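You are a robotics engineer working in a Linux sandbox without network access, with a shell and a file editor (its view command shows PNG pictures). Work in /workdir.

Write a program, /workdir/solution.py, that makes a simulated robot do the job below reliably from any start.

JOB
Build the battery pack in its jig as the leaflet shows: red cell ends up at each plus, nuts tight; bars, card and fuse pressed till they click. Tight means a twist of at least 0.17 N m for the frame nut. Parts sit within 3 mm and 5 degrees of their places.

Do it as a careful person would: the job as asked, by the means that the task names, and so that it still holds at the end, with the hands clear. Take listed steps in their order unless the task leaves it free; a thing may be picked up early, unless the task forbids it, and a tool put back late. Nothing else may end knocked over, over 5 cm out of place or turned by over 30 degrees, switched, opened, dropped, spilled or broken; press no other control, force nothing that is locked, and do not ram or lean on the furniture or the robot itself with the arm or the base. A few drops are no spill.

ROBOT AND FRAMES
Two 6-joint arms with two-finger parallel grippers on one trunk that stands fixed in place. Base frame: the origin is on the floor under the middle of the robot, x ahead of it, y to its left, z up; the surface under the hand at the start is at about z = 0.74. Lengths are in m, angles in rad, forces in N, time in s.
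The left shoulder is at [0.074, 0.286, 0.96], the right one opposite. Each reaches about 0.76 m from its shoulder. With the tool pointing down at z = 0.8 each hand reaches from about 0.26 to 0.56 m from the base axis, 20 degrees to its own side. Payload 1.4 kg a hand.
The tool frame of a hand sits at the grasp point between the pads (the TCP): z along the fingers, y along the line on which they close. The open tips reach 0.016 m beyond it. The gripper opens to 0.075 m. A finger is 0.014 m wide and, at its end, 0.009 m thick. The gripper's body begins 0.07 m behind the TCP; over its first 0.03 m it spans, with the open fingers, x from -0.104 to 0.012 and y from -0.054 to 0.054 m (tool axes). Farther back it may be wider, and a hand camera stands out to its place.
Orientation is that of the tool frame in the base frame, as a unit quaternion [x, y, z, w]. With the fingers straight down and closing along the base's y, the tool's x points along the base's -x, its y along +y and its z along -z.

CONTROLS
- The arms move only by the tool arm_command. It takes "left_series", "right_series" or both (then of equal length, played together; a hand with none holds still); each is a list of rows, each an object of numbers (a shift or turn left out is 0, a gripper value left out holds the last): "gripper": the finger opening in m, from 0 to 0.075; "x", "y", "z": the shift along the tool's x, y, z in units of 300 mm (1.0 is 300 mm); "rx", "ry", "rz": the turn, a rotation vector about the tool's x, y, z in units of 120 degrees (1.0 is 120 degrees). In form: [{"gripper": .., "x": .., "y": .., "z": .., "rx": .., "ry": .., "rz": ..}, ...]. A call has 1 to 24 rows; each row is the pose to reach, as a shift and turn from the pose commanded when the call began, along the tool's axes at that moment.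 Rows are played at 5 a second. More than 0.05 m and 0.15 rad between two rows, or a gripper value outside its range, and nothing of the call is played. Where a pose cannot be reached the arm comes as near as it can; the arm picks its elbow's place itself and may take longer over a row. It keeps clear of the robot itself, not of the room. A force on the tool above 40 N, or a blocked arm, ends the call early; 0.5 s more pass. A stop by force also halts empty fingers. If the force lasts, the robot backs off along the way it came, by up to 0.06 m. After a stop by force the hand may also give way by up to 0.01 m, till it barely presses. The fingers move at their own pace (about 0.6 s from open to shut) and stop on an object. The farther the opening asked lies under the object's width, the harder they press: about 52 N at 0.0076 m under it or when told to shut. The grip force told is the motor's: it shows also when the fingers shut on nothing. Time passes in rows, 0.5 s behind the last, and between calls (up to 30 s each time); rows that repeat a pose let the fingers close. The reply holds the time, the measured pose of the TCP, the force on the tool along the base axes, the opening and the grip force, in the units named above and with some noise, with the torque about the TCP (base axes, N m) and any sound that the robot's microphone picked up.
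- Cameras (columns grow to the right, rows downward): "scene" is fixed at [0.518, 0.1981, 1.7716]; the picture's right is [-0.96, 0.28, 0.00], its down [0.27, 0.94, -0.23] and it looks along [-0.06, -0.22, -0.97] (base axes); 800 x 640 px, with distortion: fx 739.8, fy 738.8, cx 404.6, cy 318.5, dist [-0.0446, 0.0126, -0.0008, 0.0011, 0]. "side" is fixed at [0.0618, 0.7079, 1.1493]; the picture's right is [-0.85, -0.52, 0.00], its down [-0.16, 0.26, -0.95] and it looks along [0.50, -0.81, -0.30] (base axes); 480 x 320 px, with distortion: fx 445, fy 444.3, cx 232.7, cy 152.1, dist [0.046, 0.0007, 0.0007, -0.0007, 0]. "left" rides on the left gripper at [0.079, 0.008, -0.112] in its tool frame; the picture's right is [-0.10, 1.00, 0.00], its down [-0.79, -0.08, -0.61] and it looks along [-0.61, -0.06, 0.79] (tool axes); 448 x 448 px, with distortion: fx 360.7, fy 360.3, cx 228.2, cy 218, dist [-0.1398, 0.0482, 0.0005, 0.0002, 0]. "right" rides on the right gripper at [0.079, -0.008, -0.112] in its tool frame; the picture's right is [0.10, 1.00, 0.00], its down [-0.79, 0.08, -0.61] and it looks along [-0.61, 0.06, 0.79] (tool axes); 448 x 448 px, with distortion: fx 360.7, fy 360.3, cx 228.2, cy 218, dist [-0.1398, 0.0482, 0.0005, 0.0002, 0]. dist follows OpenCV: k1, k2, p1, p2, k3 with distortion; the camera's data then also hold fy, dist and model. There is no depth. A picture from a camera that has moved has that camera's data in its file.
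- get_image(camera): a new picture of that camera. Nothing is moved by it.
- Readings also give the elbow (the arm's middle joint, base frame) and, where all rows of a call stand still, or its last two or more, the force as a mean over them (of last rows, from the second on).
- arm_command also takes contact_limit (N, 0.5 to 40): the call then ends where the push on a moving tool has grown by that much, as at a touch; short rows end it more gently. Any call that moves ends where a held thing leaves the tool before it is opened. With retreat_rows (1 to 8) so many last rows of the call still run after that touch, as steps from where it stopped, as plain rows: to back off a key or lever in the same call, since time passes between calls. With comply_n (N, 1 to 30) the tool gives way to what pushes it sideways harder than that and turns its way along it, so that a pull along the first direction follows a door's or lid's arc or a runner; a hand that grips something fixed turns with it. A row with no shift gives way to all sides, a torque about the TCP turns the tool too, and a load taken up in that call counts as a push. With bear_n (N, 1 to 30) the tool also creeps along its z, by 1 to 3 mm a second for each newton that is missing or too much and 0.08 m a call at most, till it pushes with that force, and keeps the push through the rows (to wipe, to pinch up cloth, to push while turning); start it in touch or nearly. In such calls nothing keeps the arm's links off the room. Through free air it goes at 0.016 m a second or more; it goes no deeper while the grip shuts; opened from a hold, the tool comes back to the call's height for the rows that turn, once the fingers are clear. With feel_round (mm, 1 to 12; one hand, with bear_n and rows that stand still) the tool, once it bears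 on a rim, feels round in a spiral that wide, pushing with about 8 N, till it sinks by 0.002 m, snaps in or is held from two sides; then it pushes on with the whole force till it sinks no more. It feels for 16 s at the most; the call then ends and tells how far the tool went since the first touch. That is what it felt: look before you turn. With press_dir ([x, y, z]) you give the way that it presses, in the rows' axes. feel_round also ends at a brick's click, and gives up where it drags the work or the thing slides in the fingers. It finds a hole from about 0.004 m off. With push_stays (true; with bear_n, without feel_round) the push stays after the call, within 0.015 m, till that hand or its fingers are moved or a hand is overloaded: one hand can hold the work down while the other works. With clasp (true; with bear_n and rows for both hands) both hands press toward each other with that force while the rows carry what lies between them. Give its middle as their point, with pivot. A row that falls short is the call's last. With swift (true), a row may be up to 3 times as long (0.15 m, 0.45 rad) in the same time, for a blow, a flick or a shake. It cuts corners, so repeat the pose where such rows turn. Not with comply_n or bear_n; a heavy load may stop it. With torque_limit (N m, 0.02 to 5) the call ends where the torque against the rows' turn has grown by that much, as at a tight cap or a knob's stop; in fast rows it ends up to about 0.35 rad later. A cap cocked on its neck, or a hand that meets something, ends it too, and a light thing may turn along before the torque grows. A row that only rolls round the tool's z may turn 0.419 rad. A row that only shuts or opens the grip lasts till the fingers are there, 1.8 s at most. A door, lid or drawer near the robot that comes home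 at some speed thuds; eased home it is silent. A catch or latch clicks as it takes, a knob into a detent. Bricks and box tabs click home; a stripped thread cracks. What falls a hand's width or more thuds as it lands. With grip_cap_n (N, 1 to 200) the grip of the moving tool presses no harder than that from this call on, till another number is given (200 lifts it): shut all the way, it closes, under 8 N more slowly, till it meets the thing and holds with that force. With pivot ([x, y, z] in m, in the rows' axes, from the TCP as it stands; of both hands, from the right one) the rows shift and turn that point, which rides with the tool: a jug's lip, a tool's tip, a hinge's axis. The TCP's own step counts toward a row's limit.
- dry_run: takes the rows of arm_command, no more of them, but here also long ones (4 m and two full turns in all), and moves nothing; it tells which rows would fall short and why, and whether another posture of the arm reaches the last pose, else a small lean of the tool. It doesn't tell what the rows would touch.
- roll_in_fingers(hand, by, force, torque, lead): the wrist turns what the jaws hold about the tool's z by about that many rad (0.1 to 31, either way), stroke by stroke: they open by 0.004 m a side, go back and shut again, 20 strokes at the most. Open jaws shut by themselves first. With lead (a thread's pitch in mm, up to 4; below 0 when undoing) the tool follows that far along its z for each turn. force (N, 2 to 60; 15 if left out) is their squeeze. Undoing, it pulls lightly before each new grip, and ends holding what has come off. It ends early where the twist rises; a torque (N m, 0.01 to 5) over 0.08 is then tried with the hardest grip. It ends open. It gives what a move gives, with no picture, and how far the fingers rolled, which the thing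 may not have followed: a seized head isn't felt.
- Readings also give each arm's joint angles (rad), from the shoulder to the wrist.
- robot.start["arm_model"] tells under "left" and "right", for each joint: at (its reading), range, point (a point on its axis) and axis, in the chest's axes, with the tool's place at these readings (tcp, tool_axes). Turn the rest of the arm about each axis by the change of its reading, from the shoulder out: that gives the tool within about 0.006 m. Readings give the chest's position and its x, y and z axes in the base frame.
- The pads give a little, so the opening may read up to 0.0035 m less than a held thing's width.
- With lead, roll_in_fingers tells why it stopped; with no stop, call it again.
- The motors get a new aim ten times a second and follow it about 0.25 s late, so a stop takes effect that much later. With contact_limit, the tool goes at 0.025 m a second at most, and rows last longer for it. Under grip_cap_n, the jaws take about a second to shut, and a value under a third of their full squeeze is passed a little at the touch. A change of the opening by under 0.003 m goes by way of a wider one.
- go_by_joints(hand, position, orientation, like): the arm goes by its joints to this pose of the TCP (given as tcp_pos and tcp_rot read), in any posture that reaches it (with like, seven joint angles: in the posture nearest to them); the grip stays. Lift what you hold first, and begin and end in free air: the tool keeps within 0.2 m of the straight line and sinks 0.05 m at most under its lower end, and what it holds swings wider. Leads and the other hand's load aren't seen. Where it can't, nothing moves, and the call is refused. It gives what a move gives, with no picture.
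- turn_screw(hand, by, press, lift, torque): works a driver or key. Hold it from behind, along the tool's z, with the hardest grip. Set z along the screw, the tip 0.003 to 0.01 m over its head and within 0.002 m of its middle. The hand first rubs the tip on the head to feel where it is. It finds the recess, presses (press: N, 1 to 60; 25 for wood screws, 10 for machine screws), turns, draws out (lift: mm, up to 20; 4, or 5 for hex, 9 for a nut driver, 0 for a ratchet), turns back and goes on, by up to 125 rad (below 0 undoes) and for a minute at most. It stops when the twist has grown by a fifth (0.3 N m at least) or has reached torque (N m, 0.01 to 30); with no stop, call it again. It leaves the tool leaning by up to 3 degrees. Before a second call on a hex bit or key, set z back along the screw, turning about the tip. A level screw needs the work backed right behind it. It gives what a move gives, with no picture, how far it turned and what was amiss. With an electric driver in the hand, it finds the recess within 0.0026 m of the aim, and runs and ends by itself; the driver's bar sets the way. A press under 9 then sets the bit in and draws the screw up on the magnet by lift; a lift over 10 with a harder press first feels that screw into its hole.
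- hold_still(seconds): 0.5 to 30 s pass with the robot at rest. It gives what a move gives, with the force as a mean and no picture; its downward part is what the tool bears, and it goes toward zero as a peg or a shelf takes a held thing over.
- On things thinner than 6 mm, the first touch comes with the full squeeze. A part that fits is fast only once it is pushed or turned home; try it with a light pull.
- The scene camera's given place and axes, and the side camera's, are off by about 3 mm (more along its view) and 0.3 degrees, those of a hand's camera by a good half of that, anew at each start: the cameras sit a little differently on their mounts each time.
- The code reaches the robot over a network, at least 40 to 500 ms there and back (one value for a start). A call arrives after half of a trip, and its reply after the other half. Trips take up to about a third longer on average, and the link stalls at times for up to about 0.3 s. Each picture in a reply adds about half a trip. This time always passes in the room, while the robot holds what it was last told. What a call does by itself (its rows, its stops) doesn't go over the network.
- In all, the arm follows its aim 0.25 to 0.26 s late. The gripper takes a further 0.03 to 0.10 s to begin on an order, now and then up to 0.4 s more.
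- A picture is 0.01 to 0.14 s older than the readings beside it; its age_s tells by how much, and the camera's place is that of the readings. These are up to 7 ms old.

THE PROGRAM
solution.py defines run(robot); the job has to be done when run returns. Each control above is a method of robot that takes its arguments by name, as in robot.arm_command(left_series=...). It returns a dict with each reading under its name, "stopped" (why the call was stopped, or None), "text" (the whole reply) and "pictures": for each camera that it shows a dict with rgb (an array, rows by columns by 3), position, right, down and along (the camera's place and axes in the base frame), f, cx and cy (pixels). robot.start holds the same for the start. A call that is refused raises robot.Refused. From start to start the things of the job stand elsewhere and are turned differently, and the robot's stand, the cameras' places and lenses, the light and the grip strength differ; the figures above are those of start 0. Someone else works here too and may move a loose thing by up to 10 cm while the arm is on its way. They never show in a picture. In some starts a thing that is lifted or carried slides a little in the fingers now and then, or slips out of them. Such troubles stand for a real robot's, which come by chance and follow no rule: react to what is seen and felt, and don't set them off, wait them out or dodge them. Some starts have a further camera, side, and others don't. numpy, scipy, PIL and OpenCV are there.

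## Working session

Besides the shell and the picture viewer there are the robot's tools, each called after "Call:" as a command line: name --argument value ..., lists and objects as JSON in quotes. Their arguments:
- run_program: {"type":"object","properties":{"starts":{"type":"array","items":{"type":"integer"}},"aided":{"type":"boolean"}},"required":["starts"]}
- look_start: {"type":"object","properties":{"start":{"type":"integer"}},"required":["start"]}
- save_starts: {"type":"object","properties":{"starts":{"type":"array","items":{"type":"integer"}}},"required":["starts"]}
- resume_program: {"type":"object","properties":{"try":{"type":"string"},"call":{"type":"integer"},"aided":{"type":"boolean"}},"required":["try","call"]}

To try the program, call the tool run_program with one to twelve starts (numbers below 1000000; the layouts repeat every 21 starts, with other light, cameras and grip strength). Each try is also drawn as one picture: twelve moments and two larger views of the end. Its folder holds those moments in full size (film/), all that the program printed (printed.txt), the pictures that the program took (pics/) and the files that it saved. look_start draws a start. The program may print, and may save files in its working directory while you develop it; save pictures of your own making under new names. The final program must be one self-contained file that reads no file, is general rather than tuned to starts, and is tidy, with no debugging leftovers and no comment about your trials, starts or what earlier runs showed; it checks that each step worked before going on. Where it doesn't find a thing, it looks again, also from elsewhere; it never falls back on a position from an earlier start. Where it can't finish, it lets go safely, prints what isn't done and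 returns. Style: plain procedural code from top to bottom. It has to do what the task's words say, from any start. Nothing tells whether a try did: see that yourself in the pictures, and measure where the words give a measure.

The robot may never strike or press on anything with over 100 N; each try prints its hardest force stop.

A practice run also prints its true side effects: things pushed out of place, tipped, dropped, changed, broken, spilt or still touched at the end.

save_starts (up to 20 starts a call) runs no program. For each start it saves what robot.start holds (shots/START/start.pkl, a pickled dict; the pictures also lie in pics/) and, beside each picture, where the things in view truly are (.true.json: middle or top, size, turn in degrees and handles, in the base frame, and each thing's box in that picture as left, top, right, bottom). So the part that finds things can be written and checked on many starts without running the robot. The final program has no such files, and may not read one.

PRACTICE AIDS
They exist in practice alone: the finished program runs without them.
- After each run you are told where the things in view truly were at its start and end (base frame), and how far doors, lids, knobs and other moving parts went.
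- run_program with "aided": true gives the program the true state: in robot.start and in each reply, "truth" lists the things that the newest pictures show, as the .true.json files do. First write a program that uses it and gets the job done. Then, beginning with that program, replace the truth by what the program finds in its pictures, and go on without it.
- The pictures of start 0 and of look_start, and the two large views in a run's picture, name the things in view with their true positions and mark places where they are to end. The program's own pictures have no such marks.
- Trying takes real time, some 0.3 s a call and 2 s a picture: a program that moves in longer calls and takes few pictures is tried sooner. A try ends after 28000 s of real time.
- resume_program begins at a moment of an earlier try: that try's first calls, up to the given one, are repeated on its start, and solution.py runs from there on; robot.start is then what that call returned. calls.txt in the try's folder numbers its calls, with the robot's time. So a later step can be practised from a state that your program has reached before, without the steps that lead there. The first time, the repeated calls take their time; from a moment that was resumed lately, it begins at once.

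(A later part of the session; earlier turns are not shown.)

```bash
cd /workdir && cat src/e_find.py src/i_look.py
```

```text
# ---------------------------------------------------------------- following the parts

def verdict(result):
    """True if a fit shows its part, False if the part is clearly not there, None if it cannot tell."""
    if result is None or result.share < 0.15:
        return None
    if result.support > 0.4 and result.colour > 0.25 and result.quality > 0.8:
        return True
    return False if result.share > 0.4 and (result.quality < 0.6 or result.support < 0.35) else None


def picture_floor(shot, thing):
    """What one picture cannot tell about a part, however many edges agree: its distance most of all,
    and its tilt where it is flat and seen face on."""
    ray = apply(np.linalg.inv(where(thing)), where(shot.camera)[:3, 3]) - thing.shape.middle
    pixel, along = length(ray) / shot.focus[0], ray / length(ray)
    root = np.zeros((6, 10))
    root[:, :6] = np.diag(pixel * np.repeat([0.2, 0.3 / thing.shape.radius], 3))
    root[:3, 6] = ray * 0.3 * pixel / thing.shape.radius
    root[3:, 7:] = (np.eye(3) - np.outer(along, along)) * 1.5 * pixel / np.ptp(np.vstack(thing.shape.corners) @ along)
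    root = adjoint(pose(thing.shape.middle)) @ root
    return root @ root.T


def fit_part(shot, thing):
    slope, floor = relative_slope(thing, shot.camera), picture_floor(shot, thing)
    result = fit(shot, placed([thing]), placed(known(thing)), slope @ world.spread @ slope.T + floor)
    if result is not None:
        result.slope, result.floor = slope, floor
    return result


def track(shot, thing):
    """Fits one part and, if it is seen, takes the fit in."""
    result = thing.result = fit_part(shot, thing)
    if verdict(result):
        correct(result.slope, result.motion, result.floor, result.weight)
    return verdict(result)


def calibrate_camera(shot, arm):
    """Finds where a hand's camera sits from the outline of the fingers."""
    edges = np.array([np.r_[start + part * (end - start), (end - start) * 1.5 / length(end - start)]
                      for side in BOTH for line in [(FINGER_OUTLINE + (0, arm.gap / 2, 0)) * (1, side, 1)]
                      for start, end in zip(line, line[1:]) for part in evenly(0, 1, 1.5 / length(end - start))])
    slope, floor = relative_slope(arm, arm.camera), np.diag([0.2, 0.2, 0.4, 0.002, 0.002, 0.002]) ** 2
    view, prior = np.linalg.inv(arm.camera.local), slope @ world.spread @ slope.T + floor
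    motion = rough_search(shot, view, Record(edges=edges, probes=np.zeros((0, 3)), colours=np.zeros(0)), prior)
    motion, weight, support = fine_search(shot, view, edges, prior, motion)
    if support > 0.5:
        correct(slope, motion, floor, weight)
        shot.mask = robot_mask(shot)


def align(shot):
    """Finds roughly where the camera is, if that is in doubt, from all that stands on the table."""
    things = [thing for thing in known() if thing.parent.kind != "arm"]
    if not things:
        return
    slope, floor = relative_slope(things[0], shot.camera), np.diag(np.repeat([1.5, 0.006], 3) ** 2)
    prior = slope @ world.spread @ slope.T
    result = fit(shot, placed(things), [], prior + floor) if np.trace(prior[:3, :3]) > 4 ** 2 else None
    if result is not None and result.support > 0.35:
        correct(slope, result.motion, floor, result.weight)


# ---------------------------------------------------------------- the table from above

CELL = 2
MAP_X, MAP_Y = np.arange(100, 950, CELL), np.arange(-650, 650, CELL)


def map_index(points):
    """The row and column of the table's maps at these points."""
    return (points[..., :2] - np.float32((MAP_X[0], MAP_Y[0]))) / CELL


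def table_level():
    return world.table.local[2, 3]


def plan_view(shot, height):
    """For each cell of the maps, the pixel that shows it if it lies so high above the table."""
    points = lattice(MAP_X, MAP_Y, [table_level() + height]).reshape(len(MAP_X), len(MAP_Y), 3)
    local = apply(np.linalg.inv(where(shot.camera)), points)
    return np.where((length(local[..., :2]) < 1.1 * local[..., 2])[..., None], project(shot, local), -9)


def silhouettes(shot, things, margin):
    mask = np.zeros_like(shot.mask)
    view = np.linalg.inv(where(shot.camera))
    for shape, place in placed(things):
        for corners in shape.corners:
            local = apply(view @ place, corners)
            if (length(local[:, :2]) < 1.2 * local[:, 2]).any():
                fill(mask, project(shot, local))
    return cv2.dilate(mask, np.ones((2 * margin + 1,) * 2, np.uint8))


def survey_table(shot):
    """Maps the table top, and the heights of what stands on it and is not a part of the job."""
    pixels = plan_view(shot, 0)
    in_view = sample(shot.mask, pixels, 1) == 0
    bare = in_view & (length(blur(sample(shot.tint, pixels), 1) - tint_of(TABLE_RGB)) < 0.075)
    square = np.ones((3, 3), np.uint8)
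    bare = cv2.morphologyEx(np.uint8(bare), cv2.MORPH_OPEN, square)
    if world.top is None:
        _, labels, sizes, _ = cv2.connectedComponentsWithStats(bare)
        world.top = np.zeros_like(bare)
        for label in np.flatnonzero(sizes[1:, 4] > 0.1 * sizes[1:, 4].max()) + 1:
            world.top[labels == label] = 1
        fill(world.top, np.argwhere(world.top)[:, ::-1])
    behind = np.cumsum(cv2.erode(world.top, square, iterations=10), 0) > 0
    strange = behind & in_view & (bare == 0) & (sample(silhouettes(shot, known(), 3), pixels) == 0)
    _, labels, sizes, _ = cv2.connectedComponentsWithStats(cv2.morphologyEx(np.uint8(strange), cv2.MORPH_OPEN, square))
    large = np.uint8((labels > 0) & (sizes[labels, 4] * CELL ** 2 > 15000))
    large = cv2.morphologyEx(large, cv2.MORPH_OPEN, square, iterations=10)
    shadow = cv2.morphologyEx(np.maximum.accumulate(large, 0), cv2.MORPH_CLOSE, np.ones((1, 31), np.uint8))
    ramp = LEAFLET_SLOPE * CELL * np.cumsum(shadow, 0)
    heights = np.maximum(ramp, np.where((labels > 0) & (shadow == 0), STRANGER_HEIGHT, 0))
    world.strangers = np.float32(np.where(in_view, heights, np.maximum(ramp, world.strangers)))
    world.leaflets = cv2.morphologyEx(large, cv2.MORPH_OPEN, square, iterations=15) | (ramp > 80)


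LEAFLET_SLOPE = 1.9
STRANGER_HEIGHT = 70


def height_map(things):
    """How high these parts reach above the table, cell by cell."""
    heights = np.zeros((len(MAP_X), len(MAP_Y)), np.float32)
    blocks = [apply(place, corners) for shape, place in placed(things) for corners in shape.corners]
    for block in sorted(blocks, key=lambda corners: corners[:, 2].max()):
        fill(heights, map_index(block)[:, ::-1], float(block[:, 2].max() - table_level()))
    return heights


def map_cells(points):
    cells = np.int32(map_index(points) + 0.5)
    return np.clip(cells[..., 0], 0, len(MAP_X) - 1), np.clip(cells[..., 1], 0, len(MAP_Y) - 1)


# ---------------------------------------------------------------- finding a part anew

ON_END, ON_BACK, ON_FACE, ON_HEAD = (0, 0, 0), (0, 90, 0), (0, -90, 0), (180, 0, 0)
FIXED = ("jig", "cell rack", "card rack")
# The ways in which each kind may lie, the usual one first.
RESTS = {kind: [ON_END] for kind in SOLIDS} | {"fuse": [ON_BACK], "card": [ON_BACK, ON_FACE]}
RESTS |= {kind: [ON_END, ON_BACK] for kind in SOLIDS if kind.endswith("cell")}
RESTS |= {kind: [ON_END, ON_BACK, ON_HEAD, (0, 40, 0)] for kind in SOLIDS if kind.endswith("bar")}
RESTS["nut"] = [ON_END, ON_BACK, ON_HEAD, (0, 50, 0)]
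RESTS["frame"] = [ON_END, ON_BACK, ON_FACE]


def is_ground(thing):
    """Tells if other parts may have come to lie on this one."""
    return thing.kind in FIXED or thing.parent.kind == "jig"


def resting(shape, turn):
    """The pose of a part that is turned so (in degrees), with its middle over the origin and lying on z = 0."""
    place = pose(turn=np.array(turn) * DEG)
    low = min(apply(place, corners)[:, 2].min() for corners in shape.corners)
    return pose((*-apply(place, shape.middle)[:2], -low)) @ place


def stencil(shape, rest):
    """A part from straight above: its level, its edges and colours at about that level, and a ring round it."""
    eye = np.array([0.0, 0.0, 1e5])
    edges = facing_edges(shape, rest, eye)
    edges = edges[~is_hidden(eye, edges[:, :3], [(shape, rest)]) & (length(edges[:, 3:5]) > 0.1)]
    level = np.median(edges[:, 2])
    probes = apply(rest, shape.probes[:, :3])
    upward = (shape.probes[:, 3:] @ rest[2, :3] > 0.4) & (np.abs(probes[:, 2] - level) < 9)
    upward &= ~is_hidden(eye, probes, [(shape, rest)])
    hull = cv2.convexHull(np.float32(apply(rest, np.vstack(shape.corners))[:, :2]))
    around = lattice(*[np.arange(low - 7, high + 7, 2.0) for low, high in zip(hull.min(0)[0], hull.max(0)[0])])
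    ring = around[[2.5 < -cv2.pointPolygonTest(hull, tuple(point), True) < 7 for point in around]]
    return level, edges[np.abs(edges[:, 2] - level) < 4], probes[upward, :2], shape.colours[upward], ring


def stencil_score(image, points, weights):
    """The weighted sum of the image at these points round each cell."""
    cells = np.int32(np.round(points / CELL))
    half = np.abs(cells).max(0)
    kernel = np.zeros(2 * half + 1, np.float32)
    np.add.at(kernel, tuple((cells + half).T), weights)
    return cv2.filter2D(image, -1, kernel, borderType=cv2.BORDER_CONSTANT)


def likely_places(shot, thing, rest, count):
    """The poses in which a part that rests so is most like what the picture shows."""
    level, edges, probes, colours, ring = stencil(thing.shape, rest)
    pixels = plan_view(shot, level)
    # A part that went astray may lie on top of any other.
    taken = silhouettes(shot, [other for other in known(thing) if other.kind == thing.kind
                               or not thing.not_at and (not is_ground(other) or thing.kind in FIXED)], 0)
    free = sample(shot.mask | taken, pixels, 1) == 0
    allowed = free & (cv2.dilate(world.top, np.ones((9, 9), np.uint8)) > 0) & (world.leaflets == 0) & (MAP_X < 720)[:, None]
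    if not allowed.any():
        return []
    window = tuple(slice(max(0, k.min() - 20), k.max() + 20) for k in np.nonzero(allowed))
    pixels, free, allowed = pixels[window], free[window], allowed[window]
    field = [blur(layer * free, 0.8) for layer in cv2.split(edge_field(sample(shot.rgb, pixels)))]
    maps = {colour: sample(colour_map(shot, colour), pixels) * free for colour in set(colours)}
    main = np.bincount(colours, minlength=1).argmax()
    span = np.pi / 2 if thing.kind in FIXED else np.pi
    yaws = [0] if is_round(thing.kind) and abs(rest[2, 2]) > 0.9 else evenly(-span, span, max(6 / thing.shape.radius, 6 * DEG))
    best, best_yaw = np.full(free.shape, -1, np.float32), np.zeros(free.shape)
    for yaw in yaws:
        turn = pose(turn=(0, 0, yaw))[:2, :2].T
        size, angle = length(edges[:, 3:5]), 2 * (np.arctan2(edges[:, 4], edges[:, 3]) + yaw)
        score = sum(stencil_score(layer, edges[:, :2] @ turn, wave * size / size.sum())
                    for layer, wave in zip(field, (np.cos(angle), -np.sin(angle))))
        for colour, image in maps.items():
            points = probes[colours == colour]
            weights = np.full(len(points), (0.25 + 0.25 * (colour == main) * len(maps)) / len(points) / len(maps))
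            if colour == main:
                points, weights = np.vstack([points, ring]), np.r_[weights, np.full(len(ring), -0.3 / len(ring))]
            score += stencil_score(image, points @ turn, weights)
        best_yaw[score > best] = yaw
        best = np.maximum(best, score)
    best[~allowed] = -1
    places = []
    for _ in range(count):
        row, column = np.unravel_index(best.argmax(), best.shape)
        at = (MAP_X[window[0]][row], MAP_Y[window[1]][column], table_level())
        places.append((pose(at, (0, 0, best_yaw[row, column])) @ rest, level))
        cv2.circle(best, (int(column), int(row)), 6, -1, -1)
    return places


def homes_of(thing):
    """The places in the racks where such a part may stand, each with a head start for how likely it is."""
    if thing.kind.endswith("cell"):
        return [("cell rack", pose((x, y, 4)), 0.1) for x, y in RACK_HOLES]
    if thing.kind == "card":
        return [("card rack", pose((-25.5, 0, 2.8), (0, 0, yaw)) @ pose(turn=(0, 0.04, 0)), head_start)
                for yaw, head_start in ((0, 0.3), (np.pi, 0))]
    return [("card rack", pose((x, 0, 5.9)), 0.1) for x in (29.3, -25) if thing.kind == "fuse"]


def first(kind):
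    return next(thing for thing in world.things if thing.kind == kind)


def on_ground(shape, place, ground, eye):
    """Lifts and tips a pose on the table till the part lies on whatever is under it, and looks the same to the eye."""
    middle = apply(place, shape.middle)
    points = apply(place, shape.edges[:, :3])
    points -= 2 * np.sign(points - middle) * (1, 1, 0)
    sunk = ground[map_cells(points)] + table_level() - points[:, 2]
    lift, *slope = linprog((1, 0, 0), -np.c_[np.ones(len(points)), (points - middle)[:, :2]], -sunk,
                           bounds=[(0, None), (-0.7, 0.7), (-0.7, 0.7)]).x
    ray = (eye - middle) / (eye - middle)[2]
    return pose(middle + lift * ray, (slope[1], -slope[0], 0)) @ pose(-middle) @ place if lift > 1.5 else None


def guesses(shot, thing, turns):
    """Where a part may be, as (parent, pose on it, doubt, head start)."""
    if thing.found and thing.not_at:
        yield thing.parent, thing.local, [1, 1, 0.5, 0.01, 0.01, 0.03], 0.02
    for kind, local, head_start in homes_of(thing):
        rack = first(kind)
        if rack.found and all(length(offset(where(rack) @ local, where(other))[:3]) > 8 for other in known(thing, rack)):
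            yield rack, local, [0.8, 0.8, 0.3, 0.02, 0.03, 0.02], head_start
    for seat in world.seats:
        if seat.part is thing:
            yield first(seat.base), raised(seat.local, 2), [1, 1, 2, 0.02, 0.02, 0.02], 0
    eye, onto_table = where(shot.camera)[:3, 3], np.linalg.inv(where(world.table))
    ground = height_map([other for other in known(thing) if thing.not_at or is_ground(other)])
    for turn in turns:
        for place, level in likely_places(shot, thing, resting(thing.shape, turn), 8 if thing.not_at else 6):
            remote = 0.15 * (first("jig").found and abs(place[1, 3] - where(first("jig"))[1, 3]) > 420)
            height, ray = float(ground[map_cells(apply(place, thing.shape.middle))]), eye - place[:3, 3] - (0, 0, level)
            local = onto_table @ pose(ray * height / ray[2]) @ place
            yield world.table, local, [2, 2, 0.05, 0.001, 0.001, 0.1], -0.1 * (height > 0) - remote
            if thing.not_at:
                propped = on_ground(thing.shape, place, ground, eye)
                if propped is not None:
                    yield world.table, onto_table @ propped, [2, 2, 2, 0.06, 0.06, 0.1], -0.07 - remote
                if shot.camera is not world.scene:
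                    yield world.table, raised(local, 4), [4, 4, 4, 0.12, 0.12, 0.1], -0.2 - remote


def is_possible(shot, thing):
    """A part cannot reach into another one. From afar, it is not taken to be where a near look
    missed it, and from near not where it was missed again and again."""
    points = apply(where(thing), (thing.shape.probes[:, :3] + thing.shape.middle) / 2)
    if sum(length(points.mean(0) - spot) < 12 for spot in thing.not_at) > (0 if shot.camera is world.scene else 2):
        return False
    return all(is_inside(solid, apply(np.linalg.inv(where(other)), points), 0).mean() < 0.15
               for other in known(thing, thing.parent) for solid in other.shape.solids)


def contrast(shot, thing):
    """How much a part's patch of the picture differs from what is round it."""
    inner, near, far = (silhouettes(shot, [thing], margin) > shot.mask for margin in (0, 2, 6))
    if not inner.any() or not (far > near).any():
        return 0
    own, around = (np.median(shot.rgb[patch], 0) for patch in (inner, far > near))
    return length(own - around) / length(np.maximum(own, around))


def search(shot, thing, turns, least):
    """Looks for a part all over a picture, in each of these ways of resting. If in vain, it stays as it was."""
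    before, spread, results = (thing.parent, thing.local), world.spread.copy(), []
    for parent, local, doubt, head_start in guesses(shot, thing, turns):
        settle(thing, parent, local, doubt)
        result = fit_part(shot, thing)
        if verdict(result) and result.share > 0.25:
            own = result.slope @ world.spread @ result.slope.T
            thing.local = moved(thing.local, own @ np.linalg.solve(own + result.floor, result.motion))
            if is_possible(shot, thing):
                # Bare wood has much the same tint as the fuse, and the bare table as the card.
                faint = 2 * max(0, 0.25 - contrast(shot, thing)) if thing.kind in ("fuse", "card") else 0
                results.append((result.quality + head_start - faint, parent, local, doubt, result))
    world.last = sorted(results, key=lambda entry: -entry[0])
    quality, parent, local, doubt = max(results, key=lambda entry: entry[0], default=[0] * 4)[:4]
    if quality > least:
        settle(thing, parent, max(local @ symmetries(thing.kind), key=lambda equal: np.vdot(equal[:3, :3], before[1][:3, :3])), doubt)
        thing.found = thing.seen = bool(track(shot, thing))
    else:
        (thing.parent, thing.local), world.spread = before, spread

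# ---------------------------------------------------------------- looking

NUDGED = np.array([2.5, 2.5, 0.1, 0.002, 0.002, 0.08])
SLIDES = np.outer([0.05, 0.7, 3], [2, 0.1, 2, 0.004, 0.07, 0.004])
IN_PLAY = np.array([0.5, 0.5, 0.1, 0.001, 0.001, 0.003])


def is_loose(thing):
    return thing.kind not in FIXED and thing.parent.kind != "arm" and not any(seat.done and seat.part is thing for seat in world.seats)


def slide_doubt(shot, thing):
    """How far a held part may have slid: a wider doubt counts only if the part then fits the picture clearly better."""
    before, qualities = world.spread.copy(), []
    for doubt, margin in zip(SLIDES, (0, 0.1, 0.3 if thing.width < THIN else 0.15)):
        loosen(thing, doubt, PADS)
        result = fit_part(shot, thing)
        qualities.append((result.quality if verdict(result) else 0) - margin)
        world.spread = before.copy()
    return SLIDES[np.argmax(qualities)]


def follow(shot, thing):
    """Tracks a part; one that may have moved, and is not seen in its place, is sought a little way round."""
    if thing.parent.kind == "arm":
        loosen(thing, slide_doubt(shot, thing), PADS)
    thing.seen, before = track(shot, thing), world.spread.copy()
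    if thing.seen is False and is_loose(thing):
        loosen(thing, 2 * NUDGED)
        thing.seen = bool(track(shot, thing))
        world.spread = world.spread if thing.seen else before


def lose(thing):
    thing.not_at.append(apply(where(thing), thing.shape.middle))
    thing.found, thing.misses, thing.hunts = False, 0, 0
    for seat in world.seats:
        seat.done &= seat.part is not thing


def look(arm):
    """Takes a picture with a hand's camera, and fits all that it shows."""
    picture = call("get_image", camera=arm.name)["pictures"][arm.name]
    note_pose(arm, camera_pose(picture) @ np.linalg.inv(arm.mount))
    shot = develop(picture, arm.camera)
    if arm.gap > 25 and not arm.held:
        calibrate_camera(shot, arm)
    align(shot)
    for thing in known():
        follow(shot, thing)
        ray = where(arm.camera)[:3, 3] - where(thing)[:3, 3]
        thing.misses = 0 if thing.seen else thing.misses + (thing.seen is False and ray[2] > 0.45 * length(ray))
        if thing.misses > 1 and is_loose(thing):
            lose(thing)
    return shot


def look_from_above():
    return develop(call("get_image", camera="scene")["pictures"]["scene"], world.scene)


def astray(shot):
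    """The loose parts that are lost, or that a picture doesn't show in their places."""
    return [thing for thing in world.things if is_loose(thing)
            and (not thing.found or verdict(fit_part(shot, thing)) is False)]


def search_all(shot, things, ways, qualities):
    """Looks for these parts in so many of their ways of resting; the clearest finds are settled first."""
    for least in qualities:
        for thing in things:
            if not thing.seen:
                search(shot, thing, RESTS[thing.kind][:ways], least)


def hunt():
    """Looks for lost parts with the hands' cameras, first where they were last and then all over the table."""
    lost = [thing for thing in world.things if not thing.found and thing.hunts < 2]
    views = list(lattice((290, 430, 570), np.arange(-420, 421, 140)))
    for thing in lost:
        thing.hunts, thing.seen = thing.hunts + 1, None
    while views and not all(thing.found for thing in lost):
        sought = next(thing for thing in lost if not thing.found)
        homes = homes_of(sought)
        last = sought.not_at[-1] if sought.not_at else where(first(homes[0][0] if homes else "jig"))[:3, 3]
        x, y = views.pop(length(np.array(views) - last[:2]).argmin())
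        arm = world.arms[int(y < 0)]
        tool = pointing_down((0.7 * x + 50, y, table_level() + 150), 0, (x - 450) / 10 * DEG)
        if world.top[map_cells(np.array([x, y]))]:
            travel(arm, tool, 75)
            search_all(look(arm), [thing for thing in lost if not thing.found], None, [1.05])


def survey():
    """Checks the loose parts from above, and finds those that are not where they were."""
    if not astray(look_from_above()):
        return
    for arm in world.arms:
        park(arm)
    shot = look_from_above()
    things = astray(shot)
    for thing in things:
        thing.seen = None
    search_all(shot, things, None, [1.25, 1])
    hunt()
    for arm in world.arms:
        park(arm)
    survey_table(look_from_above())


def set_up(robot):
    """Parks the arms and finds all parts in the scene camera's picture."""
    world.__dict__.update(robot=robot, state=np.zeros(STATES), spread=np.zeros((STATES, STATES)), used=0, nodes=[],
                          top=None, strangers=0, clicks=0, seats=leaflet_steps(),
                          faults=(Trouble, robot.Refused, ValueError, cv2.error))
    world.table = add_node(None, pose((0, 0, 740)), [0, 0, 10, 0, 0, 0])
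    world.scene = add_node(None, camera_pose(robot.start["pictures"]["scene"]), [3, 3, 5] + [0.005] * 3, balance=None)
    world.arms = [add_arm("left", 1, robot.start), add_arm("right", -1, robot.start)]
    kinds = [*FIXED, *sorted((seat.kind for seat in world.seats), key=lambda kind: -shape_of(kind).radius)]
    world.things = [add_node(world.table, np.eye(4), np.zeros(6), kind=kind, shape=shape_of(kind), found=False,
                             seen=None, misses=0, hunts=0, not_at=[]) for kind in kinds]
    for arm in world.arms:
        sweep(arm, np.linspace(joints_for(arm, arm.read), joints_for(arm, park_pose(arm)), 40), 75)
    for _ in range(3):
        if not all(first(kind).found for kind in FIXED):
            find_parts(look_from_above())
    if not first("jig").found:
        hunt()
    if not first("jig").found:
        raise Trouble("the jig is not to be seen")


def find_parts(shot):
    survey_table(shot)
    world.leaflets *= 0
    search_all(shot, [thing for thing in world.things if thing.shape.radius > 60], 1, [0])
    survey_table(shot)
    search_all(shot, world.things, 1, [1.25, 1])
    survey_table(shot)


def get_bearings():
    """Lets each hand look at the table from a few sides, which tells how far off its readings are."""
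    x, y, _ = where(first("jig"))[:3, 3]
    for arm in world.arms:
        for ahead, aside, height, yaw, pitch in ((0, 130, 220, -20, 0), (60, 100, 160, -80, 20), (40, 150, 140, 45, 5)):
            at = (min(x, 380) + ahead, y / 2 + arm.side * aside, table_level() + height)
            travel(arm, pointing_down(at, arm.side * yaw * DEG, pitch * DEG))
            look(arm)
```

```bash
cd /workdir && cat src/f_plan.py
```

```text
# ---------------------------------------------------------------- grasps

PAD = 9
PADS = (0, 0, PAD)
HOVER = 40
SLACK = 3
THIN = 10
CHEST_FRONT, CHEST_TOP = 164, 872
BAR_GRIPS = [(0, 16, (0, -8, 8), (15, 12, 17.5)), (1, 40, (0, -3.5, 3.5), (15, 11, 5))]
CELL_GRIP = (0, 18, (0, -2, 2), (57, 50, 33, 12))
# For each kind: the axis that the fingers close along, the width there, and where the pads
# may lie along the other level axis and along z, the best first. Thin parts are held poorly by their faces.
GRIPS = {
    "holder": [(0, 56.5, (0, -15, 15, -30, 30, -50, 50), (11, 14))],
    "frame": [(0, 30.5, (0, -20, 20, -45, 45, -70, 70, -100, 100), (9, 11.5))],
    "plus cell": [CELL_GRIP],
    "minus cell": [CELL_GRIP],
    "nut": [(0, 23, (0,), (11, 13, 4.5))],
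    "blue bar": BAR_GRIPS,
    "yellow bar": [(0, 16, (0, -12, 12, -28, 28), (15, 12, 17.5))],
    "red bar": BAR_GRIPS,
    "card": [(1, 60, (0, -3, 3, -6, 6, -7, 7), (31, 35, 25)), (0, 6.5, (0,), (35.5, 38.5))],
    "fuse": [(1, 28.4, (0, -3, 3, -5.2, 5.2, -7.6, 7.6, -9.3, 9.3), (22, 26)), (0, 8.7, (0,), (26, 29))],
}


@cache
def symmetries(kind):
    """The turns about a part's z that leave it the same."""
    count = 24 if is_round(kind) else 2 if kind.endswith(("bar", "fuse")) else 1
    return np.array([pose(turn=(0, 0, 2 * np.pi * k / count)) for k in range(count)])


def hand_skin():
    """Points over a hand that grips nothing, and opens by SLACK a side: x, y, z, the way they
    move as it opens, and how much room they need (0 to 2)."""
    rows = []
    fingers = [(lattice(x, (-0.5 * side, (thick + SLACK) * side), z), side, piece // 2)
               for side in BOTH for piece, (x, thick, z) in enumerate(FINGER_BLOCKS)]
    for block, side, need in fingers + [(block, 0, 2) for block in BODY]:
        sizes = [length(block[-1] - block[-1 - step]) for step in (4, 2, 1)]
        shares = lattice(*[np.linspace(0, 1, int(size / (6.5, 11, 18)[need]) + 2) for size in sizes])
        shares = shares[((shares == 0) | (shares == 1)).any(1)]
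        points = np.where(lattice((0, 1), (0, 1), (0, 1)), shares[:, None], 1 - shares[:, None]).prod(2) @ block
        rows += [(*point, side, need) for point in points]
    return np.array(rows, np.float32)


SKIN = hand_skin()
PAD_FACE = lattice(evenly(-7, 7, 1), [0], evenly(2, TIP, 1))
# The corners of a hand that come nearest to the table.
OUTPOSTS = np.float32([(-7, 0, TIP), (7, 0, TIP), (-31, 0, 5), (-49, 0, -11), (-104, 0, -46.5), (88, 0, -104), (102, 0, -123)])


def hand_points(tools, widths):
    tools = np.float32(tools)
    opening = np.float32(widths)[:, None] / 2 * tools[:, :3, 1]
    return SKIN[:, :3] @ tools[:, :3, :3].transpose(0, 2, 1) + tools[:, None, :3, 3] + opening[:, None] * SKIN[:, 3, None]


@cache
def grips_of(kind):
    """All the poses of a hand on a part, with their widths and how poorly they hold."""
    rows = []
    for rank, (axis, width, alongs, heights) in enumerate(GRIPS[kind]):
        for sign in BOTH if len(symmetries(kind)) == 1 else (1,):
            closing = sign * np.eye(3)[axis]
            upright = pose_of_axes([np.cross(closing, (0, 0, -1)), closing, (0, 0, -1)], 0)
            for angle, along, height in lattice(np.arange(0, 360, 5) * DEG, alongs, heights):
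                pads = pose(along * np.eye(3)[1 - axis] + (0, 0, height), closing * angle) @ upright
                cost = (40 if width < THIN else 2 * rank) + 3 * abs(along) / max(max(alongs), 10) + abs(height - heights[0]) / 8
                rows.append((pads @ pose((0, 0, -PAD)), width, cost))
    tools, widths, costs = map(np.array, zip(*rows))
    solids = shape_of(kind).solids
    body = hand_points(tools, widths)[:, SKIN[:, 3] == 0].reshape(-1, 3)
    free = ~np.any([is_inside(solid, body, 8).reshape(len(tools), -1).any(1) for solid in solids], 0)
    touch = np.array([is_inside(solids[0], apply(tool, PAD_FACE), 0).mean() for tool in tools])
    free &= touch > [0.22 * touch[widths == width].max() for width in widths]
    return Record(tools=tools[free], widths=widths[free], costs=np.float32(costs[free]))


def room_around(*left_out):
    """Height maps of everything but these parts, each with a wider margin than the one before."""
    things = [thing for thing in known(*left_out) if thing.parent.kind != "arm"]
    heights = np.maximum(height_map(things), world.strangers)
    heights[:world.top.any(1).argmax() - 4] -= 50
    return np.array([cv2.dilate(heights, cv2.getStructuringElement(cv2.MORPH_ELLIPSE, (2 * cells + 1,) * 2)) + above
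                     for cells, above in ((0, 0.8), (1, 0.8), (2, 1.5), (4, 6), (8, 14))])


def crowding(tools, widths, room):
    """A cost for how near the hand comes to things at each pose; infinite where it would touch them."""
    costs, need = np.zeros(len(tools)), np.int32(SKIN[:, 4])
    for start in range(0, len(tools), 100):
        batch = slice(start, start + 100)
        points = hand_points(tools[batch], widths[batch])
        rows, columns = map_cells(points)
        cells = np.ravel_multi_index((need, rows, columns), room.shape)
        for level, cost in ((2, 0.7), (1, 4), (0, np.inf)):
            costs[batch][(room[level:].ravel()[cells] > points[..., 2] - float(table_level())).any(1)] = cost
    return costs


def body_room(reads):
    """How far ahead of the robot's base axis the hand stays, where it is lower than the chest's top."""
    corners = np.c_[np.vstack(BODY), np.ones(8 * len(BODY))].T
    return (reads[..., 0, :] @ corners + 3 * np.maximum(reads[..., 2, :] @ corners - CHEST_TOP, 0)).min(-1)


def strain(arm, tools, caution=1.0):
    """A cost for how near its limits and the robot's chest the arm is at each pose; infinite beyond them."""
    joints = joints_to_reach(arm, tools)
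    slack = np.minimum(joints - arm.limits[0], arm.limits[1] - joints).min(-1)
    elbow = arm.bends[2] + arm.signs[2] * (joints[..., 2] - arm.at[2])
    room = body_room(tool_at(arm, joints)) - CHEST_FRONT
    cost = 4 * np.exp(-slack / 0.15) + 3 * np.exp((0.42 - elbow) / 0.22) + np.maximum(20 - room, 0) / 3
    return np.where((slack > 0.07 * caution - 0.045) & (elbow > 0.17 + 0.25 * caution) & (room > 14 * caution - 4), cost, np.inf)


def effort(arm, tools, lift):
    """The strain at each pose and above it, with a cost for being like one at which a step went wrong."""
    costs = np.maximum(strain(arm, tools), strain(arm, raised(tools, lift)))
    for failed in arm.failures:
        near = length(tools[:, :2, 3] - failed[:2, 3]) < 25
        costs += 5 * (near & ((tools[:, :3, :3] * failed[:3, :3]).sum((1, 2)) > 2.97))
    return costs


# ---------------------------------------------------------------- planning a part's way

# What it costs to take a part anew, and to go on from a stand in the rack.
REGRASP, STANDING = 7, 20
# How a thin part may lean as it goes into a slot, which leaves the hand more room.
LEANS = {"card": (0, -0.16, 0.16, -0.23, 0.23), "fuse": (0, -0.17, 0.17, -0.27, 0.27)}
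STROKE_STEP = 0.14


def station(thing, place, room, lift=HOVER):
    """A place of a part, with the cost of each way to hold it there (by arm, equal turn and grip)."""
    tools = (place @ symmetries(thing.kind))[:, None] @ thing.grips.tools
    pitch = np.arctan2(-tools[..., 2, 0], -tools[..., 2, 2])
    use = (np.abs(tools[..., 2, 1]) < 0.3) & (pitch > -42 * DEG) & (pitch < 72 * DEG)
    corners = OUTPOSTS @ tools[use][:, :3, :3].transpose(0, 2, 1) + tools[use][:, None, :3, 3]
    use[use] = (room[0][map_cells(corners)] < corners[..., 2] - table_level()).all(1)
    costs = np.full((len(world.arms), *use.shape), np.inf, np.float32)
    for row, arm in zip(costs, world.arms):
        row[use] = effort(arm, tools[use], lift)
    return Record(place=place, costs=costs + np.float32((pitch / DEG - 10) / 30) ** 2, checked=False, toll=np.inf)


def station_at(thing, spot, room, toll=np.inf):
    """The station of a spot; a way may end there at this toll, and some more if the part has to lean."""
    stop = station(thing, raised(where(spot.base) @ spot.held, spot.short), room, spot.depth + 20 if spot.depth else HOVER)
    stop.spot, stop.toll = spot, toll + 3 * bool(spot.lean) + 150 * spot.lean ** 2
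    return stop


def check_room(thing, stop, room):
    """Adds to a station's costs how near the hand comes to other things. Fingers on the faces of a thin
    part need less room than the rough shape of the hand takes."""
    turns, grips = np.nonzero(np.isfinite(stop.costs).any(0))
    tools, widths = stop.place @ symmetries(thing.kind)[turns] @ thing.grips.tools[grips], thing.grips.widths[grips]
    stop.costs[:, turns, grips] += crowding(tools, widths - 12 * (widths < THIN), room)
    stop.checked = True
    return stop


def is_as_usual(thing):
    """Tells if a part stands upright or lies in its usual way."""
    usual = resting(thing.shape, RESTS[thing.kind][0])[2, :3]
    return where(thing)[2, 2] > 0.8 or (where(thing) @ symmetries(thing.kind))[:, 2, :3].dot(usual).max() > 0.8


def free_spots(thing, turn, room):
    """The spots on the table where a part that is turned so may be put down for a new grasp."""
    spots = []
    taken = (room[3] > 7) | (cv2.erode(world.top, np.ones((15, 15), np.uint8)) == 0)
    rest = resting(thing.shape, turn)
    corners = apply(rest, np.vstack(thing.shape.corners))
    sole = lattice(*[evenly(low - 6, high + 6, 6) for low, high in zip(corners.min(0)[:2], corners.max(0)[:2])], [0])
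    centres = lattice(np.arange(260, 620, 20), np.arange(-400, 401, 20), [table_level()])
    for yaw in np.arange(0, 2 * np.pi / (len(symmetries(thing.kind)) if rest[2, 2] > 0.9 else 1) - 0.01, 15 * DEG):
        spin = pose(turn=(0, 0, yaw))
        free = centres[~taken[map_cells(centres[:, None] + apply(spin, sole))].any(1)]
        while len(free):
            spots.append(spot_on(world.table, np.linalg.inv(where(world.table)) @ pose(free[0]) @ spin @ rest))
            free = free[length(free - free[0]) > (50 if is_round(thing.kind) and rest[2, 2] > 0.9 else 70)]
    return spots


def stands_for(thing):
    """The spots in the card's slot of its rack, where a thin part stands upright for a new grasp."""
    if thing.kind not in LEANS:
        return []
    depth = {"card": 14.1, "fuse": 11.2}[thing.kind]
    return [spot_on(first("card rack"), pose((-25, 0, 16.9 - depth), (0, 0, yaw)), depth, depth - 2.2, lean)
            for yaw in (0, np.pi)[:3 - len(symmetries(thing.kind))] for lean in LEANS[thing.kind]]


def best_way(thing, start, stops):
    """The cheapest way from station to station: its cost and its legs as (to, arm, grip)."""
    costs, tolls = np.array([stop.costs.min(1) for stop in stops]), np.float32([stop.toll for stop in stops])
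    onward, holding = tolls, []
    for _ in range(4 if np.isinf(tolls).any() else 1):
        table = costs + onward[:, None, None]
        holding.append((table.min(0) + thing.grips.costs, table.argmin(0)))
        onward = np.where(np.isinf(tolls), (costs + holding[-1][0]).min((1, 2)) + REGRASP, tolls)
    legs, total = [], (start.costs.min(1) + holding[-1][0]).min()
    while np.isinf(start.toll) and np.isfinite(total):
        value, following = holding.pop()
        arm, grip = np.unravel_index((start.costs.min(1) + value).argmin(), value.shape)
        start = stops[following[arm, grip]]
        legs.append((start, arm, grip))
    return total, legs


def turned(spot, turn):
    return Record(**vars(spot) | {"local": spot.local @ turn, "held": spot.held @ turn})


def plan(thing, seat, by_table):
    """The first leg of a part's best way to its seat, or None."""
    thing.grips, room = grips_of(thing.kind), room_around(thing)
    start = check_room(thing, station(thing, where(thing), room), room)
    stops = [station_at(thing, spot_on(first(seat.base), seat.local, seat.depth, seat.rest, lean), room, 0)
             for lean in LEANS.get(thing.kind, [0])]
    if by_table:
        turns = RESTS[thing.kind][:1 if is_as_usual(thing) else 2]
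        stops += [station_at(thing, spot, room) for turn in turns for spot in free_spots(thing, turn, room)]
        stops += [station_at(thing, spot, room, STANDING) for spot in stands_for(thing) if where(thing)[2, 2] < 0.8]
    cost, legs = best_way(thing, start, stops)
    while [check_room(thing, stop, room) for stop, _, _ in legs if not stop.checked]:
        cost, legs = best_way(thing, start, stops)
    if not legs:
        return None
    stop, arm, grip = legs[0]
    begin, end = (symmetries(thing.kind)[there.costs[arm, :, grip].argmin()] for there in (start, stop))
    return Record(cost=cost, thing=thing, arm=world.arms[arm], grip=begin @ thing.grips.tools[grip],
                  width=thing.grips.widths[grip], roll=0, spot=turned(stop.spot, end @ begin.T), legs=legs)


def choose_leg(things, seat):
    """The best next move toward a seat of any of these parts; the wider searches are made only where needed."""
    legs = []
    for by_table, enough in ((False, 11), (True, np.inf)):
        legs += filter(None, (plan(thing, seat, by_table) for thing in things))
        if any(leg.cost < enough for leg in legs):
            return min(legs, key=lambda leg: leg.cost)
    return None


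def plan_fetch(thing):
    """A grasp with the hand rolled outward, for a part that is too far off for a square one; or None."""
    room, grips = room_around(thing), grips_of(thing.kind)
    for roll in 0.12, 0.22, 0.32:
        rolled = [pose(PADS, (sign * roll, 0, 0)) @ pose((0, 0, -PAD)) for sign in BOTH]
        ways = np.array([equal @ grips.tools @ turn for equal in symmetries(thing.kind) for turn in rolled]).reshape(-1, 4, 4)
        tools, widths = where(thing) @ ways, np.resize(grips.widths, len(ways)) + 10 * roll
        costs = np.array([effort(arm, tools, HOVER) for arm in world.arms]) + np.resize(grips.costs, len(ways))
        costs[:, tools[:, 2, 2] > -0.5] = np.inf
        usable = np.isfinite(costs).any(0)
        costs[:, usable] += crowding(tools[usable], widths[usable], room)
        arm, way = np.unravel_index(costs.argmin(), costs.shape)
        if np.isfinite(costs[arm, way]):
            return Record(thing=thing, arm=world.arms[arm], grip=ways[way], width=widths[way], roll=roll, spot=None)
    return None


def spare_spot(arm):
    """Where a hand can put down what it holds: in one of its ways of resting, or else just as it is held."""
    thing, room = arm.held, room_around()
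    as_held = [offset(np.eye(4), pointing_down((0, 0, 0), 0, pitch) @ thing.local)[3:] / DEG for pitch in (0, 0.4, 0.8)]
    for turns in RESTS[thing.kind], as_held:
        spots = stands_for(thing) + [spot for turn in turns for spot in free_spots(thing, turn, room)]
        spots = [turned(spot, equal) for spot in spots for equal in symmetries(thing.kind)]
        places = np.array([raised(where(spot.base) @ spot.held, spot.short) for spot in spots])
        tools = places @ np.linalg.inv(thing.local)
        costs = effort(arm, tools, HOVER) + length(tools[:, :3, 3] - where(arm)[:3, 3]) / 200 + 3 * (tools - places)[:, 2, 2]
        costs += np.maximum(MAP_X[world.top.any(1).argmax()] + 100 - places[:, 0, 3], 0) / 10
        for index in np.argsort(costs)[:min(np.isfinite(costs).sum(), 300)]:
            if np.isfinite(crowding(tools[[index]], [thing.width], room)[0]):
                return spots[index]
    raise Trouble(f"there is no room to put the {thing.kind} down")


def ways_onto(thing, room):
    """Poses of a shut hand with its tips on top of a part, and their costs for each arm."""
    body = apply(where(thing), thing.shape.corners[0])
    top = np.r_[body[body[:, 2] > body[:, 2].max() - 3].mean(0)[:2], body[:, 2].max()]
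    angles = lattice(np.arange(-180, 180, 10), np.arange(-20, 65, 10))
    tools = np.array([pointing_down(top, yaw, pitch) @ pose((-7 * np.sign(pitch), 0, -TIP)) for yaw, pitch in angles * DEG])
    near = crowding(raised(tools, 1), np.zeros(len(tools)), room) + (angles[:, 1] / 15) ** 2
    return tools, np.array([near + effort(arm, tools, HOVER) for arm in world.arms])


def plan_press(thing):
    """The arm that presses on a part, and its pose on it: a little short, since the tips slide ahead under load."""
    tools, costs = ways_onto(thing, room_around(thing))
    arm, way = np.unravel_index(costs.argmin(), costs.shape)
    if np.isinf(costs[arm, way]):
        raise Trouble(f"the {thing.kind} cannot be pressed")
    return world.arms[arm], np.linalg.inv(where(thing)) @ pose((-3.5, 0, 0)) @ tools[way]


def round_nut(nut, yaws):
    """The poses of a hand that has a nut between its pads, at these yaws."""
    return np.array([pointing_down(where(nut)[:3, 3] + (0, 0, 11 + PAD), yaw) for yaw in yaws])


def plan_strokes(nut):
    """The arm that can turn a nut farthest in one stroke, and the yaws along that stroke."""
    yaws = np.arange(0, -10, -STROKE_STEP)
    tools = round_nut(nut, yaws)
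    costs = np.array([strain(arm, tools) for arm in world.arms])
    for count in (23, 19, 15, 11, 7):
        worst = np.lib.stride_tricks.sliding_window_view(costs, count, 1).max(-1)
        arm, begin = np.unravel_index(worst.argmin(), worst.shape)
        if worst[arm, begin] < 2.5 + 25 / count:
            return world.arms[arm], yaws[begin:][:count]
    raise Trouble("the nut cannot be turned")


def shifts_to_grip(thing, room):
    """The straight shifts on the table that bring a part nearer to a place where it can be gripped, the best first."""
    place, points = where(thing), thing.shape.edges[::4, :3]
    sole = apply(place, points - 3 * np.sign(points - thing.shape.middle))
    across = np.arange(-340, 341, 20)
    shifts = lattice(np.arange(-160, 81, 20), across, [0])
    ends = map_cells(sole + shifts[:, None])
    free = ((room[2][ends] < 3) & (cv2.erode(world.top, np.ones((21, 21), np.uint8))[ends] > 0)).all(1)
    costs = np.full(len(shifts), 1e3, np.float32)
    for k in np.flatnonzero(free):
        grip = check_room(thing, station(thing, pose(shifts[k]) @ place, room), room).costs.min()
        costs[k] = min(grip + max(sole[:, 0].mean() + shifts[k, 0] - 480, 0) / 15, 1e3)
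    for _ in range(40):
        onward = cv2.erode(costs.reshape(-1, len(across)), cv2.getStructuringElement(cv2.MORPH_CROSS, (3, 3)))
        costs[free] = np.minimum(costs, onward.ravel() + 2)[free]
    costs += length(shifts) / 60
    ways = [k for k in np.argsort(costs) if costs[k] < 1e3 and 15 < length(shifts[k]) < 130
            and room[0][map_cells(sole + np.linspace(0.15, 1, 20)[:, None, None] * shifts[k])].max() < 3]
    return [shifts[k] for k in ways if costs[k] < costs[ways[0]] + 5]


def shifts_to_topple(thing):
    """The shifts of its top that tip a long part from its side onto its underside, or from its head onto a side."""
    across, _, up = (where(thing)[:3, :3].T * (1, 1, 0))
    return [-15 * up * length(up)] if length(up) > 0.5 else [15 * across, -15 * across]


def ways_behind(thing, shift, room):
    """Poses of a shut hand that stands with its side square behind a low part, and their costs for each arm."""
    way, middle = shift / length(shift), apply(where(thing), thing.shape.middle)
    squarest = max(np.vstack([where(thing)[:3, :3].T, -where(thing)[:3, :3].T]) * (1, 1, 0), key=way.dot)
    askew, way = squarest @ way < 0.94, squarest / length(squarest)
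    back = middle + way * (((apply(where(thing), np.vstack(thing.shape.corners)) - middle) @ way).min() - 15)
    tools, near = [], []
    for side, pitch, aside in lattice(BOTH, np.arange(-20, 65, 10) * DEG, (0, -3, 3, -6, 6, -9, 9)):
        above_tip = (middle[2] - table_level() - 3 - 7 * abs(np.sin(pitch))) / np.cos(pitch)
        tools.append(pointing_down(back + aside * np.cross(way, (0, 0, 1)), np.arctan2(way[1], way[0]) + side * np.pi / 2, pitch)
                     @ pose((0, 0, above_tip - TIP)))
        near.append((pitch / (25 * DEG)) ** 2 + abs(aside) / 2)
    tools = np.array(tools)
    near += crowding(tools, np.zeros(len(tools)), room) + (np.inf if askew else 0)
    return tools, np.array([near + effort(arm, tools, HOVER) for arm in world.arms])


def plan_drag(thing):
    """How a part is slid or tipped over: pushed from behind if there is room, else pressed from above. Or None."""
    room = room_around(thing)
    if height_map([thing]).max() > 45:
        return None
    onto = ways_onto(thing, room)
    toppled = where(thing)[2, 2] < 0.85 and thing.kind.endswith(("bar", "frame"))
    shifts = shifts_to_topple(thing) if toppled else shifts_to_grip(thing, room)[:12]
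    for pressed, shift in product((True,) if toppled else (False, True), shifts):
        tools, costs = onto if pressed else ways_behind(thing, shift, room)
        usable = np.isfinite(costs).any(0)
        if usable.any():
            tools = tools[usable]
            near = [crowding(pose(share * shift) @ tools, np.zeros(len(tools)), room) for share in np.linspace(0.1, 1, 7)]
            total = costs[:, usable] + np.max(near, 0) + [strain(arm, pose(shift) @ tools) for arm in world.arms]
            arm, way = np.unravel_index(total.argmin(), total.shape)
            if np.isfinite(total[arm, way]):
                return Record(arm=world.arms[arm], tool=np.linalg.inv(where(thing)) @ tools[way], pressed=pressed,
                              shift=shift * (1 + 8 / length(shift)))
    return None
```

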